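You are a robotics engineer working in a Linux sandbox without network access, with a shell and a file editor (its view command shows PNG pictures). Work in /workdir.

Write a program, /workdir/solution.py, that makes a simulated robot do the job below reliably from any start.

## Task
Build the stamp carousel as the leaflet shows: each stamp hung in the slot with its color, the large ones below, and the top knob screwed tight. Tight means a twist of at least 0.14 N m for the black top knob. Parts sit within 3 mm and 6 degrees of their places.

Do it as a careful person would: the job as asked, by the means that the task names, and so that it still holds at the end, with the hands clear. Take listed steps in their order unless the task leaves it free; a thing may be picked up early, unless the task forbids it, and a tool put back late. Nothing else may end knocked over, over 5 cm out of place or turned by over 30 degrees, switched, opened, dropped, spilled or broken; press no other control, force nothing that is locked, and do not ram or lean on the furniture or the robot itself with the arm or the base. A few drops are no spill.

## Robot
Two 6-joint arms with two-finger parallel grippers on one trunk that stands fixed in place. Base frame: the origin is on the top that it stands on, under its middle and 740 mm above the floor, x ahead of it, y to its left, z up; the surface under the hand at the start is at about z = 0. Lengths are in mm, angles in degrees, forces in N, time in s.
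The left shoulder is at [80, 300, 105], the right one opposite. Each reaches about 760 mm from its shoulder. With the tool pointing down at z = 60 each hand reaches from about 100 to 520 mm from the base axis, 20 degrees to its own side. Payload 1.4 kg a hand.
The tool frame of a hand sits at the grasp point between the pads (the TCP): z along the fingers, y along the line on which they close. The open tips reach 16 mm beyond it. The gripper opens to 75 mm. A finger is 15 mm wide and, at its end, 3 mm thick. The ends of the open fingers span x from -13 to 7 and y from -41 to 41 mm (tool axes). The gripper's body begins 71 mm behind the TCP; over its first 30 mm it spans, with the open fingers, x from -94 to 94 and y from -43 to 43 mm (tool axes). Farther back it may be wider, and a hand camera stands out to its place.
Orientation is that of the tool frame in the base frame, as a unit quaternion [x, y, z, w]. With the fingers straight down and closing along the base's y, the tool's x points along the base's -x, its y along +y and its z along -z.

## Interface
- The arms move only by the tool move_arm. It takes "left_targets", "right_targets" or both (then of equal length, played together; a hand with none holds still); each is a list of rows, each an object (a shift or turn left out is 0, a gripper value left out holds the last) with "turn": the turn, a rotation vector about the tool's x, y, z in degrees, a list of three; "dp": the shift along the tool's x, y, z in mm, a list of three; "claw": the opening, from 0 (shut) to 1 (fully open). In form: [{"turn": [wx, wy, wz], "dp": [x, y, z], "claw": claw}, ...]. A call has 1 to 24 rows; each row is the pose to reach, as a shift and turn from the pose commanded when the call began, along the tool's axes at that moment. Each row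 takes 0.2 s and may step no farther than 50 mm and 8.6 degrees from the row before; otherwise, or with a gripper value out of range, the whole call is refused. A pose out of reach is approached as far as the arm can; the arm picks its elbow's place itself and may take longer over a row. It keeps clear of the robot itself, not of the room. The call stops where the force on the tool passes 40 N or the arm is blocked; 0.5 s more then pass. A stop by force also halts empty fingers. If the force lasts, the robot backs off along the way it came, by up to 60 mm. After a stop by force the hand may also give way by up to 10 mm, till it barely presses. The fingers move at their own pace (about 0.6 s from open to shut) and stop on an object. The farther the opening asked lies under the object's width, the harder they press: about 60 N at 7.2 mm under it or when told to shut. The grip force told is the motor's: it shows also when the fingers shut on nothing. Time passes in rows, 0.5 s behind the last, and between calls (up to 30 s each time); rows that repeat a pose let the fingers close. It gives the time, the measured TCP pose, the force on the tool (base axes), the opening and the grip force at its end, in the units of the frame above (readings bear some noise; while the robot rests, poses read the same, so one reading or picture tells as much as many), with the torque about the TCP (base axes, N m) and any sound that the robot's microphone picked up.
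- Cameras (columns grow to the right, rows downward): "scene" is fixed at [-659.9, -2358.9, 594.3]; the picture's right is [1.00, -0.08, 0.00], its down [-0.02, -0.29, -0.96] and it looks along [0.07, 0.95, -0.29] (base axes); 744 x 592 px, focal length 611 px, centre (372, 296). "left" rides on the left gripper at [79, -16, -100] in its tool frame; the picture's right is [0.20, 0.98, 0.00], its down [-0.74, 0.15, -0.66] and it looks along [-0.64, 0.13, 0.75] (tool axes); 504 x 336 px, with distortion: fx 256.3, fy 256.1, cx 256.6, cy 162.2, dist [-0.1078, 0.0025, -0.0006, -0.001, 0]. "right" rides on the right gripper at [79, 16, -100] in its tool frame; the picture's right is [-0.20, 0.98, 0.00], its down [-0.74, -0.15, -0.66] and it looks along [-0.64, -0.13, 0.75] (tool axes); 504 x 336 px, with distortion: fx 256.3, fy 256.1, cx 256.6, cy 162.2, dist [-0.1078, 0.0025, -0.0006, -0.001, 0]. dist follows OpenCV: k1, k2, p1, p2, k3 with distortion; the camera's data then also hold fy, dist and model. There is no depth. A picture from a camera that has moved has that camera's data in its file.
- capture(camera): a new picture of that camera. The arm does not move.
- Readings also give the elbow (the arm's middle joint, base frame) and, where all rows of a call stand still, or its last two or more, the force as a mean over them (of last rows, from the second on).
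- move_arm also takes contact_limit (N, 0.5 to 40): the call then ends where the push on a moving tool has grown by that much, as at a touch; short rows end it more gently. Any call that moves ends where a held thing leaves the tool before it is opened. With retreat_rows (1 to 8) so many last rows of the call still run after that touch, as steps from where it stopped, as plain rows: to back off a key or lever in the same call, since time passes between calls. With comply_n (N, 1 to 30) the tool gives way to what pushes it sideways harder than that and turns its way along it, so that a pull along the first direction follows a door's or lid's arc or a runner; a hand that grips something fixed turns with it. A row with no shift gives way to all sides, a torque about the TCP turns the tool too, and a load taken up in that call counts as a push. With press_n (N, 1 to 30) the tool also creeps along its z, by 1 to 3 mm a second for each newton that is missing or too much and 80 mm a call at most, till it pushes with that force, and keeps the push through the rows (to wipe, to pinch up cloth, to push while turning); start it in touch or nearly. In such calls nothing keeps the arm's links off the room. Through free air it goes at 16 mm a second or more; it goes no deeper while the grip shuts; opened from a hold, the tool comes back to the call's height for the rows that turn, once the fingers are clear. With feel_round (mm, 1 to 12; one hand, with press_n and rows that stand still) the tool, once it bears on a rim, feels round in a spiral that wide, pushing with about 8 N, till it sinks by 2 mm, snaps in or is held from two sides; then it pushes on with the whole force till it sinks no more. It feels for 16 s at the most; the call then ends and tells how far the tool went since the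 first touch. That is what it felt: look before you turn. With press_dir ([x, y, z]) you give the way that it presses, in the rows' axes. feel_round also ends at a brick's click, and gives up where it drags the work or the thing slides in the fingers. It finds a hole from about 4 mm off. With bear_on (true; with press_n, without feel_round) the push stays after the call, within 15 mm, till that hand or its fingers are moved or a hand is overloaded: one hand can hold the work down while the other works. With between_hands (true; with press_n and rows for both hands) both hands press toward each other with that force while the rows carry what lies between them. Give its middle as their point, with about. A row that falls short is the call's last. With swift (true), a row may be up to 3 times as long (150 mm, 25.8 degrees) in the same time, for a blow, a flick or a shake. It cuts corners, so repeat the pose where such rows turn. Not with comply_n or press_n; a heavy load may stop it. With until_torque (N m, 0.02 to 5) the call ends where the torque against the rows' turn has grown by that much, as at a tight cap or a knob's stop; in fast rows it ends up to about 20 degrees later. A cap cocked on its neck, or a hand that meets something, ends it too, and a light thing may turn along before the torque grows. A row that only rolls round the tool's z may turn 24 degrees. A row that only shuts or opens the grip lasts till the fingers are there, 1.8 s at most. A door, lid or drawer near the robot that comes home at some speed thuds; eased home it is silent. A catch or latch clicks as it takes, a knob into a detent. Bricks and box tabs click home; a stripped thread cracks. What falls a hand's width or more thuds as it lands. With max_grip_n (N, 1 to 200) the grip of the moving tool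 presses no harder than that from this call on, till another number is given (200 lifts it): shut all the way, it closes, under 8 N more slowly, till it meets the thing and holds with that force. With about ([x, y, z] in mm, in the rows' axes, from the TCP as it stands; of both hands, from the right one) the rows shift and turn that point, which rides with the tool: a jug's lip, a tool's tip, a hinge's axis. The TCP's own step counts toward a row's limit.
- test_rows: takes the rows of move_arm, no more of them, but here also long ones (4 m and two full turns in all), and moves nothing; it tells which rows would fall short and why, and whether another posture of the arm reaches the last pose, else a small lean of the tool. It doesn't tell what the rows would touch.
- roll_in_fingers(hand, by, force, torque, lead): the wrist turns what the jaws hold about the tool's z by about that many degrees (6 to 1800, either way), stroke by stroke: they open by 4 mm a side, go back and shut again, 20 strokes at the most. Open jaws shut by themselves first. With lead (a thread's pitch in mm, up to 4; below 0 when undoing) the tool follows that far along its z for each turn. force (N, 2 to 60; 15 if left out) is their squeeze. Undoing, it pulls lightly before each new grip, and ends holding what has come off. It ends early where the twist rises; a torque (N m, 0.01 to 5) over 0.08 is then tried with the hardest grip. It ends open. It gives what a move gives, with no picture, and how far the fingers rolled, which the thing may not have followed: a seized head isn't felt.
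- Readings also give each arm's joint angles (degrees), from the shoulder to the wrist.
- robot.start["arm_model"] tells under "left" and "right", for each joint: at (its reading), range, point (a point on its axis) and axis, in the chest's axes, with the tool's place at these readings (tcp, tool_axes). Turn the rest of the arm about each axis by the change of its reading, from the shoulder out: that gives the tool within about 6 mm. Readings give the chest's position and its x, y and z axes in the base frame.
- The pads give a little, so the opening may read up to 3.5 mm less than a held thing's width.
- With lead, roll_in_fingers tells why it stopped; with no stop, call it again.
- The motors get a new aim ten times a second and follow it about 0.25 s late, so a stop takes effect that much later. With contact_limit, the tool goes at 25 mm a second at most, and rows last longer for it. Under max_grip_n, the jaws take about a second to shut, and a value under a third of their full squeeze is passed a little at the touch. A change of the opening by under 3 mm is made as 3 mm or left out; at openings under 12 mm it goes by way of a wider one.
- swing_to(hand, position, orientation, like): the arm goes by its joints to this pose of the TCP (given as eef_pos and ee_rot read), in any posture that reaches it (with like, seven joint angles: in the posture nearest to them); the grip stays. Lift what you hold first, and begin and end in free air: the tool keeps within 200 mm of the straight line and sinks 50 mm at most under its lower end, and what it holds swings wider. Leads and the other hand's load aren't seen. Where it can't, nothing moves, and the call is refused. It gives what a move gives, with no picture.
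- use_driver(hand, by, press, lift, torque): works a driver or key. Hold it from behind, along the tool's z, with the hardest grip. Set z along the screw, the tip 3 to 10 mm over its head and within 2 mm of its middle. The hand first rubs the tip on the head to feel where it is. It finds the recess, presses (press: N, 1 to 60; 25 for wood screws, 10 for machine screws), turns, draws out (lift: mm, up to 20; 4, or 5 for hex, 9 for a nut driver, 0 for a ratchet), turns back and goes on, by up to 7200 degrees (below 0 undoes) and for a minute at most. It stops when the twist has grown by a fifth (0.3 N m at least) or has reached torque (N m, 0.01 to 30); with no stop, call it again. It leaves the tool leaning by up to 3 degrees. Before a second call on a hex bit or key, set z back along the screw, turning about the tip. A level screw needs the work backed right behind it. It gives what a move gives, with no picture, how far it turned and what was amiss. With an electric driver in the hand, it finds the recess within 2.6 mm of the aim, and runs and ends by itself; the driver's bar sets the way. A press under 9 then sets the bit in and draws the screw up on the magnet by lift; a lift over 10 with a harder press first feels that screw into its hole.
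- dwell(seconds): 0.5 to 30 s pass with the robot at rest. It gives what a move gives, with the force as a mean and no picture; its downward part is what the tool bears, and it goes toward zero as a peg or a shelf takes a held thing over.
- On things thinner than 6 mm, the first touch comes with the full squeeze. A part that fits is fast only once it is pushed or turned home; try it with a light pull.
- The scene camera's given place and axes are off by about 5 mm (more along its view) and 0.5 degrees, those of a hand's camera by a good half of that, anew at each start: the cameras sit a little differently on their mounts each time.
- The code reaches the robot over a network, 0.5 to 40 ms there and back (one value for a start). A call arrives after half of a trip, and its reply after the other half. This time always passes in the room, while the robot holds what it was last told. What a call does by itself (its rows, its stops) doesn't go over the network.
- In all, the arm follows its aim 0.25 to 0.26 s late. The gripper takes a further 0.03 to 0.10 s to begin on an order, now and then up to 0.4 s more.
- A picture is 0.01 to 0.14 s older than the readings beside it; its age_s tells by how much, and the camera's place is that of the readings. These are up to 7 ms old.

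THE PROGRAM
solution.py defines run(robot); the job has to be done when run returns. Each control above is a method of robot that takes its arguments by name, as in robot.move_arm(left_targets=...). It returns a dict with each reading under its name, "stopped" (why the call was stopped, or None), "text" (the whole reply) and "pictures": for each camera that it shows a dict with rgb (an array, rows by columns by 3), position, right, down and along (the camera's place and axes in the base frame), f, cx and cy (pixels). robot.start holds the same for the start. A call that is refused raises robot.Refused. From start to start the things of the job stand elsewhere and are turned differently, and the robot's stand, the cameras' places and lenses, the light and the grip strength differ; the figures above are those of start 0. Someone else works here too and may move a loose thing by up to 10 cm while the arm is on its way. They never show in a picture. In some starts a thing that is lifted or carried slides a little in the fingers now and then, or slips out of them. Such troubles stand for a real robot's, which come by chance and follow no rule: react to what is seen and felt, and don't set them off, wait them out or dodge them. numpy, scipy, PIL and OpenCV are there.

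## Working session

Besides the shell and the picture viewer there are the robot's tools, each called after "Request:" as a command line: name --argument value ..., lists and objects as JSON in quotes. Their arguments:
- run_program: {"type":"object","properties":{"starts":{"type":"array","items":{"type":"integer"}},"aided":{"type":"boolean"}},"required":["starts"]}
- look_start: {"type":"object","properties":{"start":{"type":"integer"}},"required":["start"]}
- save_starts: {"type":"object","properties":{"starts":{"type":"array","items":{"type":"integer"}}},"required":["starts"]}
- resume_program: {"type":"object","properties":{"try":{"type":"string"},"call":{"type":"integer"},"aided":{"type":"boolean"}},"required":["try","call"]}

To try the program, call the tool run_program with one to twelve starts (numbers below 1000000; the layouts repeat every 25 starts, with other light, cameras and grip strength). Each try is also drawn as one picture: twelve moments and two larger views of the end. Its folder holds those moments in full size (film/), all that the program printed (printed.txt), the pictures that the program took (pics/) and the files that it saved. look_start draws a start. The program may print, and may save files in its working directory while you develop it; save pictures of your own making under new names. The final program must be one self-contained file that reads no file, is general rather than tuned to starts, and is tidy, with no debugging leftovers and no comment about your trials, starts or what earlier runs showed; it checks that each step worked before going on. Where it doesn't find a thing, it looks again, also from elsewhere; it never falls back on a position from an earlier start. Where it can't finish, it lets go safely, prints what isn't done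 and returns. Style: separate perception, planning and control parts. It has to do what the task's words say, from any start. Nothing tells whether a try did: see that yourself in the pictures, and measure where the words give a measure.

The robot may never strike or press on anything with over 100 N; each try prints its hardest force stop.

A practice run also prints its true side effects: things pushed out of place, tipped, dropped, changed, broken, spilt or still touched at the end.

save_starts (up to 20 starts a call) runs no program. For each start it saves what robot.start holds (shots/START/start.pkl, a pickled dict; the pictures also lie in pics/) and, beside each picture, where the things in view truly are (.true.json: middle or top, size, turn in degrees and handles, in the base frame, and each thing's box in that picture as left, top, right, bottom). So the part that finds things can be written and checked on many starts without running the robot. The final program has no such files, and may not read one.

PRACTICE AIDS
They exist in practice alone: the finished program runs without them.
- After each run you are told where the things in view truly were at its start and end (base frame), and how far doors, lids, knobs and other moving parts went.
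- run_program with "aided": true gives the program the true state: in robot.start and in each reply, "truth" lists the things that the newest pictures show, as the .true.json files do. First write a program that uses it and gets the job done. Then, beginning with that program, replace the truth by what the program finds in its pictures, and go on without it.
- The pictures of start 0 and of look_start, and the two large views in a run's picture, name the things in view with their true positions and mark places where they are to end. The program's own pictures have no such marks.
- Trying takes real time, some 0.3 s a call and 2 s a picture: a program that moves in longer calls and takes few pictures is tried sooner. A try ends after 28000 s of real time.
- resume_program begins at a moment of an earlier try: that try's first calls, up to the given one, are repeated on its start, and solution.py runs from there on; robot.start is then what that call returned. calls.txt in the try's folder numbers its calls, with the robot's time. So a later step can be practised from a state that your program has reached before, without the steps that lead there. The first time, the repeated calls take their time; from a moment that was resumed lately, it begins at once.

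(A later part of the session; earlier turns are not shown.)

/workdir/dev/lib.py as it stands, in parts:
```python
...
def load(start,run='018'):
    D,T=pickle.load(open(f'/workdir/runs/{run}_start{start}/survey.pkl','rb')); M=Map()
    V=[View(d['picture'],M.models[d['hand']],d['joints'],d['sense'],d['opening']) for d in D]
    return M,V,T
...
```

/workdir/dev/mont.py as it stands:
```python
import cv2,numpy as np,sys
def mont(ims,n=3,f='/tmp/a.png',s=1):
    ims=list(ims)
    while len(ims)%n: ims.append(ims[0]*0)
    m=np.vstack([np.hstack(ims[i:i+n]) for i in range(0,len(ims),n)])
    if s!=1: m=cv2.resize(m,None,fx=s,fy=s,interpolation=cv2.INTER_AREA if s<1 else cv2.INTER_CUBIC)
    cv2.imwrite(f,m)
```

```bash
cd /workdir; cat solution.py | head -80; ls runs | tail -30; ls runs/018_start107; cat dev/t18.py; python -c "
import sys; sys.path.insert(0,'dev')
from lib import *
M,V,T=load(107)
print(len(V)); print(type(T)); 
for k,v in (T.items() if isinstance(T,dict) else enumerate(T)): print(k,v)
"
```

```text
import sys
sys.path.insert(0,'/workdir/dev')
from rec import *
def run(robot):
    a=Arm(robot,'right',ArmModel('right',np.zeros(30))); out=[]
    a.synchronize(); a.claw=34/75; a.slide(tool_pose([300,-300,200],0,20),speed=25)
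    def test(q):
        r=robot.test_rows(**a._rows(np.linspace(a.command,q,5)[1:])); out.append((q,r['text'])); return r
    first=True
    for p in ([136,-300,53],[165,-300,53]):
      for t in range(-60,46,15):
        line=''
        for y in range(-140,141,20):
            q=a.model.joints(tool_pose(p,y,t)@frame(position=[-1,0,-9]))
            if joint_room(q)<1: line+=' .'; continue
            r=test(q)
            if first: print({k:v for k,v in r.items()}); first=False
            line+=' B' if 'body' in r['text'] else ' ?' if 'short by' in r['text'] else ' o'
        print(p[0],f'{t:4d}',line)
    pickle.dump(out,open('tests.pkl','wb'))
    for t in list({x[1][:60]:x[1] for x in out}.values())[:5]: print(t[:400])
002_start1
004_start0
005_start6
006_start6
007_start31
007_start56
007_start6
007_start81
008_start6
009_start6
010_start6
011_start6
012_start6
013_start6
014_start6
015_start6
016_start6
017_start6
018_start104
018_start107
018_start108
018_start111
018_start113
018_start121
018_start122
018_start124
019_start6
calls.txt
film
film.png
pics
printed.txt
solution.py
survey.pkl
from lib import *
import time,sys
NM={'large wheel':'large stamp wheel','small wheel':'small stamp wheel'}
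def kind_of(n):
    if 'wheel' in n: return n.replace(' stamp','')
    if n.endswith('stamp'): return n.split()[0]+' stamp'
    if 'sleeve' in n: return n.replace(' wooden','')
    return {'brass collar':'collar','black top knob':'knob','carousel foot':'foot'}.get(n)
def calib(s):
    M,V,T=load(s); S=Scene(); S.map=M; S.views=V; grid=table_grid((-40,640),(-700,1100),5)
    for k,(R,n) in WHEELS.items():
        part=None
        for v in V:
            f=find_wheel(v,k,grid)
            if f is None or f.support<.8 or f.samples<120: continue
            if part is None: part=Part(k,Place(v.pose@f.pose)); S.parts.append(part)
            turn=yaw_of(part.pose)-yaw_of(v.pose@f.pose)
            f=fit_shape(v,SHAPES[k],f.pose@standing(0,0,0,turn-wrap(turn,360/n)),(15,15,25,4,4,6),(2,1.5))
            M.sightings.append(Sighting(v,f,part.place))
    M.adjust((300,100,30,10,3,3))
    a=np.array([p.pose[:2,3] for p in S.parts]); b=np.array([T[NM[p.kind]]['centre'][:2] for p in S.parts])
    G=standing(*a.mean(0),0,heading(a[0]-a[1])-heading(b[0]-b[1]))@standing(*-b.mean(0))
    T={n:(apply(G,[t['centre']])[0]*[1,1,0],t['yaw']+yaw_of(G)) for n,t in T.items() if kind_of(n)}
    return S,T
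if __name__=='__main__':
  for s in map(int,sys.argv[1:]):
    S,T=calib(s); V=S.views
    print(s,[np.round(np.linalg.norm(Map._misses(m,[x for x in S.map.sightings if x.model is m])[0],axis=1),1) for m in S.map.models.values()])
    y=np.mean([p.pose[1,3] for p in S.parts]); grid=table_grid((0,560),(y-560,y+560),3); t=time.time()
    for k in SHAPES:
        if k in WHEELS or k=='foot': continue
        t=time.time(); sp=blob_spots(V,grid,SHAPES[k].middle); t1=time.time()-t; out=[]; miss={n for n in T if kind_of(n)==k}
        for i,p in enumerate(sp[:45]):
            if any(np.hypot(*(p-w.pose[:3,3])[:2])<WHEELS[w.kind][0] for w in S.parts): continue
            vs=S.best_views(V,p+SHAPES[k].middle*UP,3)
            sc,P,su=trial([S.unblocked(v,p) for v in vs],k,standing(*p))
            n=min(T,key=lambda n:np.linalg.norm(T[n][0]-P[:3,3])); d=np.linalg.norm(T[n][0]-P[:3,3]); ok=d<8 and kind_of(n)==k
            if ok: miss.discard(n)
            if ok or sc>.62: out.append((-sc,f"{sc:.2f}({su:.2f})"+(f"#{i}" if ok else f"![{n[:7] if d<25 else P[:2,3].round()}]")))
        print(' ',k,len(sp),round(t1,1),round(time.time()-t,1),' '.join(o for _,o in sorted(out)),'MISS' if miss else '',[(n,np.linalg.norm(sp-T[n][0],axis=1).min().round(),np.linalg.norm(sp-T[n][0],axis=1).argmin()) for n in miss] or '')
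27
<class 'dict'>
long wooden sleeve {'name': 'long wooden sleeve', 'centre': [513.0, 421.0, 33.0], 'size': [22.0, 22.0, 65.0], 'yaw': 117.0, 'tilt': 0, 'foot_top_z': [0.0, 65.0]}
large stamp wheel {'name': 'large stamp wheel', 'centre': [407.0, 865.0, 15.0], 'size': [175.0, 175.0, 30.0], 'yaw': 88.0, 'tilt': 0, 'foot_top_z': [0.0, 30.0]}
large red stamp {'name': 'large red stamp', 'centre': [365.0, 667.0, 32.0], 'size': [38.0, 23.0, 64.0], 'yaw': -15.0, 'tilt': 0, 'foot_top_z': [0.0, 64.0]}
large blue stamp {'name': 'large blue stamp', 'centre': [156.0, 401.0, 32.0], 'size': [38.0, 23.0, 64.0], 'yaw': 75.0, 'tilt': 0, 'foot_top_z': [0.0, 64.0]}
large yellow stamp {'name': 'large yellow stamp', 'centre': [218.0, 611.0, 32.0], 'size': [38.0, 23.0, 64.0], 'yaw': -89.0, 'tilt': 0, 'foot_top_z': [0.0, 64.0]}
large purple stamp {'name': 'large purple stamp', 'centre': [67.0, 616.0, 32.0], 'size': [38.0, 23.0, 64.0], 'yaw': 124.0, 'tilt': 0, 'foot_top_z': [0.0, 64.0]}
large green stamp {'name': 'large green stamp', 'centre': [72.0, 744.0, 32.0], 'size': [38.0, 23.0, 64.0], 'yaw': -13.0, 'tilt': 0, 'foot_top_z': [0.0, 64.0]}
large pink stamp {'name': 'large pink stamp', 'centre': [285.0, 593.0, 32.0], 'size': [38.0, 23.0, 64.0], 'yaw': -148.0, 'tilt': 0, 'foot_top_z': [0.0, 64.0]}
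large teal stamp {'name': 'large teal stamp', 'centre': [365.0, 540.0, 32.0], 'size': [38.0, 23.0, 64.0], 'yaw': -120.0, 'tilt': 0, 'foot_top_z': [0.0, 64.0]}
large orange stamp {'name': 'large orange stamp', 'centre': [215.0, 475.0, 32.0], 'size': [38.0, 23.0, 64.0], 'yaw': 100.0, 'tilt': 0, 'foot_top_z': [0.0, 64.0]}
short wooden sleeve {'name': 'short wooden sleeve', 'centre': [431.0, 680.0, 23.0], 'size': [22.0, 22.0, 45.0], 'yaw': -49.0, 'tilt': 0, 'foot_top_z': [0.0, 45.0]}
small stamp wheel {'name': 'small stamp wheel', 'centre': [328.0, 275.0, 15.0], 'size': [139.0, 140.0, 30.0], 'yaw': -89.0, 'tilt': 0, 'foot_top_z': [0.0, 30.0]}
small black stamp {'name': 'small black stamp', 'centre': [153.0, 179.0, 29.0], 'size': [25.0, 19.0, 58.0], 'yaw': -65.0, 'tilt': 0, 'foot_top_z': [0.0, 58.0]}
small orange stamp {'name': 'small orange stamp', 'centre': [359.0, 140.0, 29.0], 'size': [25.0, 19.0, 58.0], 'yaw': -162.0, 'tilt': 0, 'foot_top_z': [0.0, 58.0]}
small green stamp {'name': 'small green stamp', 'centre': [190.0, 319.0, 29.0], 'size': [25.0, 19.0, 58.0], 'yaw': -11.0, 'tilt': 0, 'foot_top_z': [0.0, 58.0]}
small red stamp {'name': 'small red stamp', 'centre': [510.0, 377.0, 29.0], 'size': [25.0, 19.0, 58.0], 'yaw': 81.0, 'tilt': 0, 'foot_top_z': [0.0, 58.0]}
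small blue stamp {'name': 'small blue stamp', 'centre': [111.0, 558.0, 29.0], 'size': [25.0, 19.0, 58.0], 'yaw': 86.0, 'tilt': 0, 'foot_top_z': [0.0, 58.0]}
small yellow stamp {'name': 'small yellow stamp', 'centre': [494.0, 491.0, 29.0], 'size': [25.0, 19.0, 58.0], 'yaw': 165.0, 'tilt': 0, 'foot_top_z': [0.0, 58.0]}
brass collar {'name': 'brass collar', 'centre': [77.0, 425.0, 4.0], 'size': [28.0, 28.0, 8.0], 'yaw': 32.0, 'tilt': 0, 'foot_top_z': [0.0, 8.0]}
black top knob {'name': 'black top knob', 'centre': [446.0, 558.0, 15.0], 'size': [30.0, 30.0, 30.0], 'yaw': -6.0, 'tilt': 0, 'foot_top_z': [0.0, 30.0]}
steel clamp strip {'name': 'steel clamp strip', 'centre': [465.0, -320.0, 16.0], 'size': [110.0, 16.0, 5.0], 'yaw': -90.0, 'tilt': 0, 'foot_top_z': [13.0, 18.0]}
```

Request:
look_start --start 6

```text
clock: 0.0
left_eef_pos: [396.1, 291.7, 119.1]
left_ee_rot: [-0.002, 1.0, -0.01, -0.005]
left_wrist_force: [0.0, -0.5, 0.0]
left_wrist_torque: [0.0, 0.03, 0.03]
left_width: 74.9
left_finger_force: 0.0
left_joint angles: [0.7, 24.8, 0.0, 75.7, 80.0, 88.8, 0.9]
left_elbow: [191.1, 297.7, 345.1]
right_eef_pos: [399.8, -293.9, 122.2]
right_ee_rot: [0.004, 1.0, 0.009, -0.003]
right_wrist_force: [-0.5, 0.8, -0.1]
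right_wrist_torque: [-0.01, -0.02, 0.01]
right_width: 74.9
right_finger_force: 0.2
right_joint angles: [0.4, 25.5, 0.0, 74.0, 80.9, 89.0, 0.9]
right_elbow: [194.0, -299.1, 343.1]
chest position: [-0.1, 0.1, 105.1]
chest axes: [[1.0, 0.0, 0.0], [0.0, 1.0, 0.0], [0.0, 0.0, 1.0]]
head pan, tilt: [9.7, 59.4]
pictures: runs/020_start6/pics/000_scene.png, runs/020_start6/pics/000_right.png, runs/020_start6/pics/000_left.png
```

View /workdir/runs/020_start6/pics/000_scene.png

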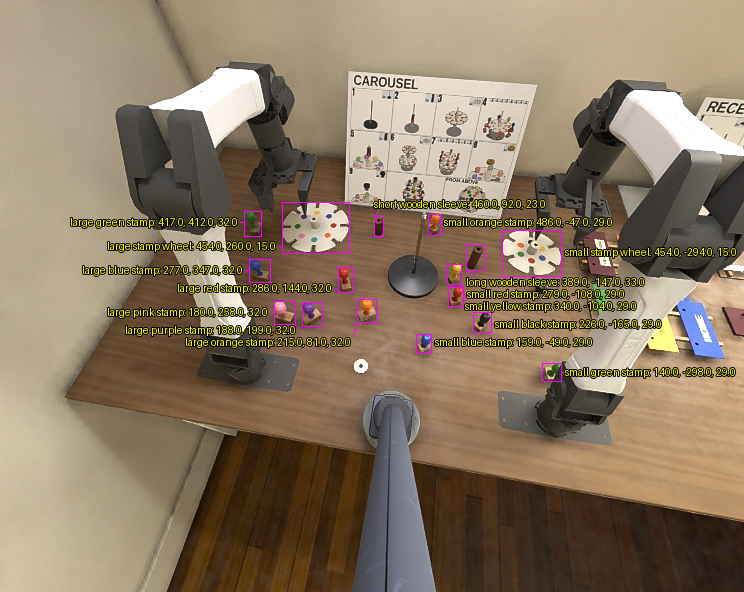

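```bash
cd /workdir; cat runs/018_start107/solution.py; cat runs/018_start107/calls.txt | head -40; ls runs/017_start6 runs/016_start6; cat runs/017_start6/solution.py
```

```text
import sys
sys.path.insert(0,'/workdir/dev')
from rec import *
def run(robot):
    R=Rec(robot); M=Map(); A={h:Arm(R,h,M.models[h]) for h in SIDES}; D=[]
    def keep(a,p,stage): D.append(dict(hand=a.hand,picture=p,joints=a.joints,sense=a.sense,opening=a.opening,stage=stage)); return View(p,a.model,a.joints,a.sense,a.opening)
    def cols(a):
        pts,T=a.model.links(a.joints); b=np.vstack([arm_balls(pts),balls(apply(T,[[-44,0,-90],[-10,0,-20],[87,0,-110]]),60)])
        return np.c_[b[:,:2],b[:,3],b[:,2]-b[:,3],b[:,2]+b[:,3]]
    try:
        V={h:keep(a,R.start['pictures'][h],0) for h,a in A.items()}
        ys=[a.pose[1,3] for a in A.values()]; sides=(min(ys)-110,max(ys)+110)
        for h,a in A.items():
            a.synchronize(); p=a.pose[:3,3]; a.slide(tool_pose([*p[:2],265],heading(p-a.model.base[:3,3]),33),speed=25)
        pts=box(np.arange(20,541,26),np.arange(-600,1000,26),[20]); need=np.full(len(pts),2.5)
        need[np.hypot(pts[:,0]-60,abs(pts[:,1])-300)<70]=0
        for stage in (1,2):
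            if stage==2:
                ys+=[t['centre'][1] for n,t in R.truth.items() if any(k in n for k in('stamp','sleeve','collar','knob','foot'))]; sides=(min(ys)-120,max(ys)+120); need[(pts[:,1]<sides[0])|(pts[:,1]>sides[1])]=0
            for h,a in A.items():
                o=A['left' if h=='right' else 'right']; sp=Space(a.model,[cols(o)],sides,215)
                mine=(pts[:,1]*SIDES[h]>-60)
                ch,need[mine]=choose_lookouts(sp,V[h],pts[mine],need[mine],8 if stage==1 else 5)
                home=np.r_[0,-17,87,81,0,0.]
                for q in ch+[home]:
                    r=find_route(sp,a.joints,q,75)
                    if r is None: print('no route',q); continue
                    try: a.follow(r)
                    except Stopped as e: print(e,q); continue
                    if q is not home: keep(a,R.capture(camera=h)['pictures'][h],stage)
        print(len(D),'views',len(R.truth))
    finally: pickle.dump((D,R.truth),open('survey.pkl','wb'))
1 1.3 s swing_to
2 6.3 s move_arm
3 7.0 s swing_to
4 10.8 s move_arm
5 11.9 s move_arm
6 17.2 s move_arm
7 17.3 s capture
8 21.0 s move_arm
9 21.1 s capture
10 24.8 s move_arm
11 24.9 s capture
12 30.2 s move_arm
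13 30.2 s capture
14 33.8 s move_arm
15 33.8 s capture
16 37.4 s move_arm
17 37.4 s capture
18 39.5 s move_arm
19 44.8 s move_arm
20 44.9 s capture
21 47.4 s move_arm
22 52.8 s move_arm
23 52.8 s capture
24 53.9 s move_arm
25 59.2 s move_arm
26 62.6 s move_arm
27 68.0 s move_arm
28 68.0 s capture
29 70.2 s move_arm
30 75.5 s move_arm
31 75.6 s capture
32 79.9 s move_arm
33 80.0 s capture
34 83.5 s move_arm
35 83.6 s capture
36 88.1 s move_arm
37 88.2 s capture
38 91.9 s move_arm
39 92.0 s capture
40 95.9 s move_arm
runs/016_start6:
calls.txt
film
film.png
log.pkl
pics
printed.txt
solution.py

runs/017_start6:
calls.txt
film
film.png
log.pkl
pics
printed.txt
solution.py
import sys
sys.path.insert(0,'/workdir/dev')
from ex import *
def run(robot):
    R,A=setup6(robot,'/workdir/runs/011_start6/wheel.pkl'); x=X(R,A,[337.0,-17.4]); a=x.a=A['left']; F=x.F
    try:
        print({h:(b.pose[:3,3].round(0)) for h,b in A.items()})
        S=SHAPES['large wheel']
        def wheel(y0=None):
            v=snap(a); x.V.append(v)
            if hasattr(x,'inh') and a.claw==0: v=v.without([apply(inverse(a.model.mount)@x.inh,s.points) for s in SHAPES['large stamp'].solids])
            fs=[fit_shape(v,S,inverse(v.pose)@standing(*F,83,y),(3,3,2,1,1,6)) for y in (np.arange(0,45,5) if y0 is None else [y0])]; f=max(fs,key=lambda f:f.support); W=v.pose@f.pose
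            print(' wheel',W[:3,3].round(1),round(yaw_of(W),1),round(lean_of(W),1),round(f.support,2),f.samples); return W
        out=heading(a.model.base[:2,3]-F)
        go(a,tool_pose([*(F+130*direction(out)[:2]),170],out+180,25),'rest'); W=wheel()
        for name,(px,py,pw) in dict(red=(286,144,24),blue=(277,347,88),purple=(188,199,134),green=(417,412,13),pink=(180,258,84)).items():
            c=apply(R.G,[[px,py,0]])[0,:2]; sy=pw+yaw_of(R.G)
            slot=out+wrap(yaw_of(W)-out,45)
            rad=heading(c-a.model.base[:2,3])
            # block tangential: stamp yaw = slot+90 (mod 180)
            turn=wrap(slot+90-sy-(out+180-rad),180)
            yaw=rad-turn*0.65; tilt=25
            kind='large stamp'; pad=tool_pose([0,0,44.6+10.5],0,tilt)@frame(position=[-1,0,-9]); G=standing(*c,0,yaw)@pad
            a.grip(42); go(a,shifted(G,[0,0,90])); a.slide(shifted(G,[0,0,25]),speed=20)
            v=snap(a); x.V.append(v); f=fit_shape(v,SHAPES[kind],inverse(v.pose)@standing(*c,0,sy),(3,3,1,1,1,5),(8,5,3,2,1.5)); P=v.pose@f.pose; print(name,'turn',turn,'seen',P[:3,3]-[*c,0],yaw_of(P)-sy,f.support)
            G=standing(*P[:3,3],yaw)@pad; a.slide(G); a.grip(0,20); print(' width',a.opening,err(a,G)); x.inh=inverse(a.pose)@P
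            a.slide(shifted(G,[0,0,60])); x.refit(kind); x.refit(kind)
            sy2=sy+turn+(out+180-rad)
            def at(r,z,ang=0): return standing(*F,0,ang)@standing(*(r*direction(slot)[:2]),87-44.6+z,sy2)@inverse(x.inh)
            go(a,at(125,40)); a.slide(at(105,9)); x.refit(kind); W=wheel(yaw_of(W)); s2=slot+wrap(yaw_of(W)-slot,45); sy2+=s2-slot; slot=s2
            a.slide(at(68,9),speed=5,end='touch'); print(' in',rot(2,-slot)@(x.held()[:3,3]-[*F,42.4]),a.strain.round(1)); x.refit(kind); W=wheel(yaw_of(W)); print(' slot off',wrap(yaw_of(W)-slot,45))
            a.slide(*[at(68,6,-g) for g in range(5,46,5)],speed=8,end='touch'); W=wheel(yaw_of(W)-45); print(' slot off',wrap(yaw_of(W)-slot,45),rot(2,45-slot)@(x.held()[:3,3]-[*F,42.4]))
            a.slide(at(68,0,-45),speed=3,end='touch');print(' down',rot(2,45-slot)@(x.held()[:3,3]-[*F,42.4]),a.strain.round(1)); x.refit(kind)
            a.grip(34); a.slide(shifted(a.pose,[0,0,25]+10*direction(slot-45))); W=wheel(yaw_of(W))
            v=x.V[-1]; f=fit_shape(v,SHAPES[kind],inverse(v.pose)@standing(*(F+68.5*direction(slot-45)[:2]),42.4,sy2-45),(3,3,1,3,3,5)); P=inverse(W)@v.pose@f.pose
            print(' hung r',np.hypot(*P[:2,3]),P[2,3],'ang',wrap(heading(P[:2,3]),45),'yaw',wrap(yaw_of(P)-heading(P[:2,3])-90,180),'lean',lean_of(P),f.support,R.truth.get(f'large {name} stamp'),R.truth['large stamp wheel'])
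            a.slide(shifted(a.pose,[0,0,25]+50*direction(slot-45)),speed=20)
    finally: R.save(V=pack(x.V))
```

```bash
cd /workdir; ls shots | tr '\n' ' '; ls shots/3 shots/3/pics; python - <<'E'
import json,glob,sys
sys.path.insert(0,'dev')
for s in range(25):
    T={}
    for f in glob.glob(f'shots/{s}/**/*.true.json',recursive=True):
        d=json.load(open(f)); d=d if isinstance(d,list) else d.get('things',d)
        for t in d: T[t['name']]=t
    ks=[n for n in T if any(k in n for k in('stamp','sleeve','collar','top knob','carousel foot'))]
    f=T.get('carousel foot',{}).get('centre')
    print(s,len(ks),f, 'ymin rel',f and min(T[k]['centre'][1] for k in ks)-f[1], 'ymax rel',f and max(T[k]['centre'][1] for k in ks)-f[1])
E
```

```text
0 1 10 11 12 13 14 15 16 17 18 19 2 20 21 22 23 24 25 26 3 31 32 4 5 6 7 8 9 shots/3:
pics
start.pkl

shots/3/pics:
000_left.json
000_left.png
000_left.true.json
000_right.json
000_right.png
000_right.true.json
000_scene.json
000_scene.png
000_scene.true.json
0 16 None ymin rel None ymax rel None
1 15 None ymin rel None ymax rel None
2 16 None ymin rel None ymax rel None
3 16 None ymin rel None ymax rel None
4 16 None ymin rel None ymax rel None
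5 16 None ymin rel None ymax rel None
6 16 None ymin rel None ymax rel None
7 16 None ymin rel None ymax rel None
8 16 None ymin rel None ymax rel None
9 16 None ymin rel None ymax rel None
10 16 None ymin rel None ymax rel None
11 16 None ymin rel None ymax rel None
12 16 None ymin rel None ymax rel None
13 16 None ymin rel None ymax rel None
14 16 None ymin rel None ymax rel None
15 15 None ymin rel None ymax rel None
16 16 None ymin rel None ymax rel None
17 16 None ymin rel None ymax rel None
18 16 None ymin rel None ymax rel None
19 15 None ymin rel None ymax rel None
20 16 None ymin rel None ymax rel None
21 16 None ymin rel None ymax rel None
22 16 None ymin rel None ymax rel None
23 16 None ymin rel None ymax rel None
24 16 None ymin rel None ymax rel None
```

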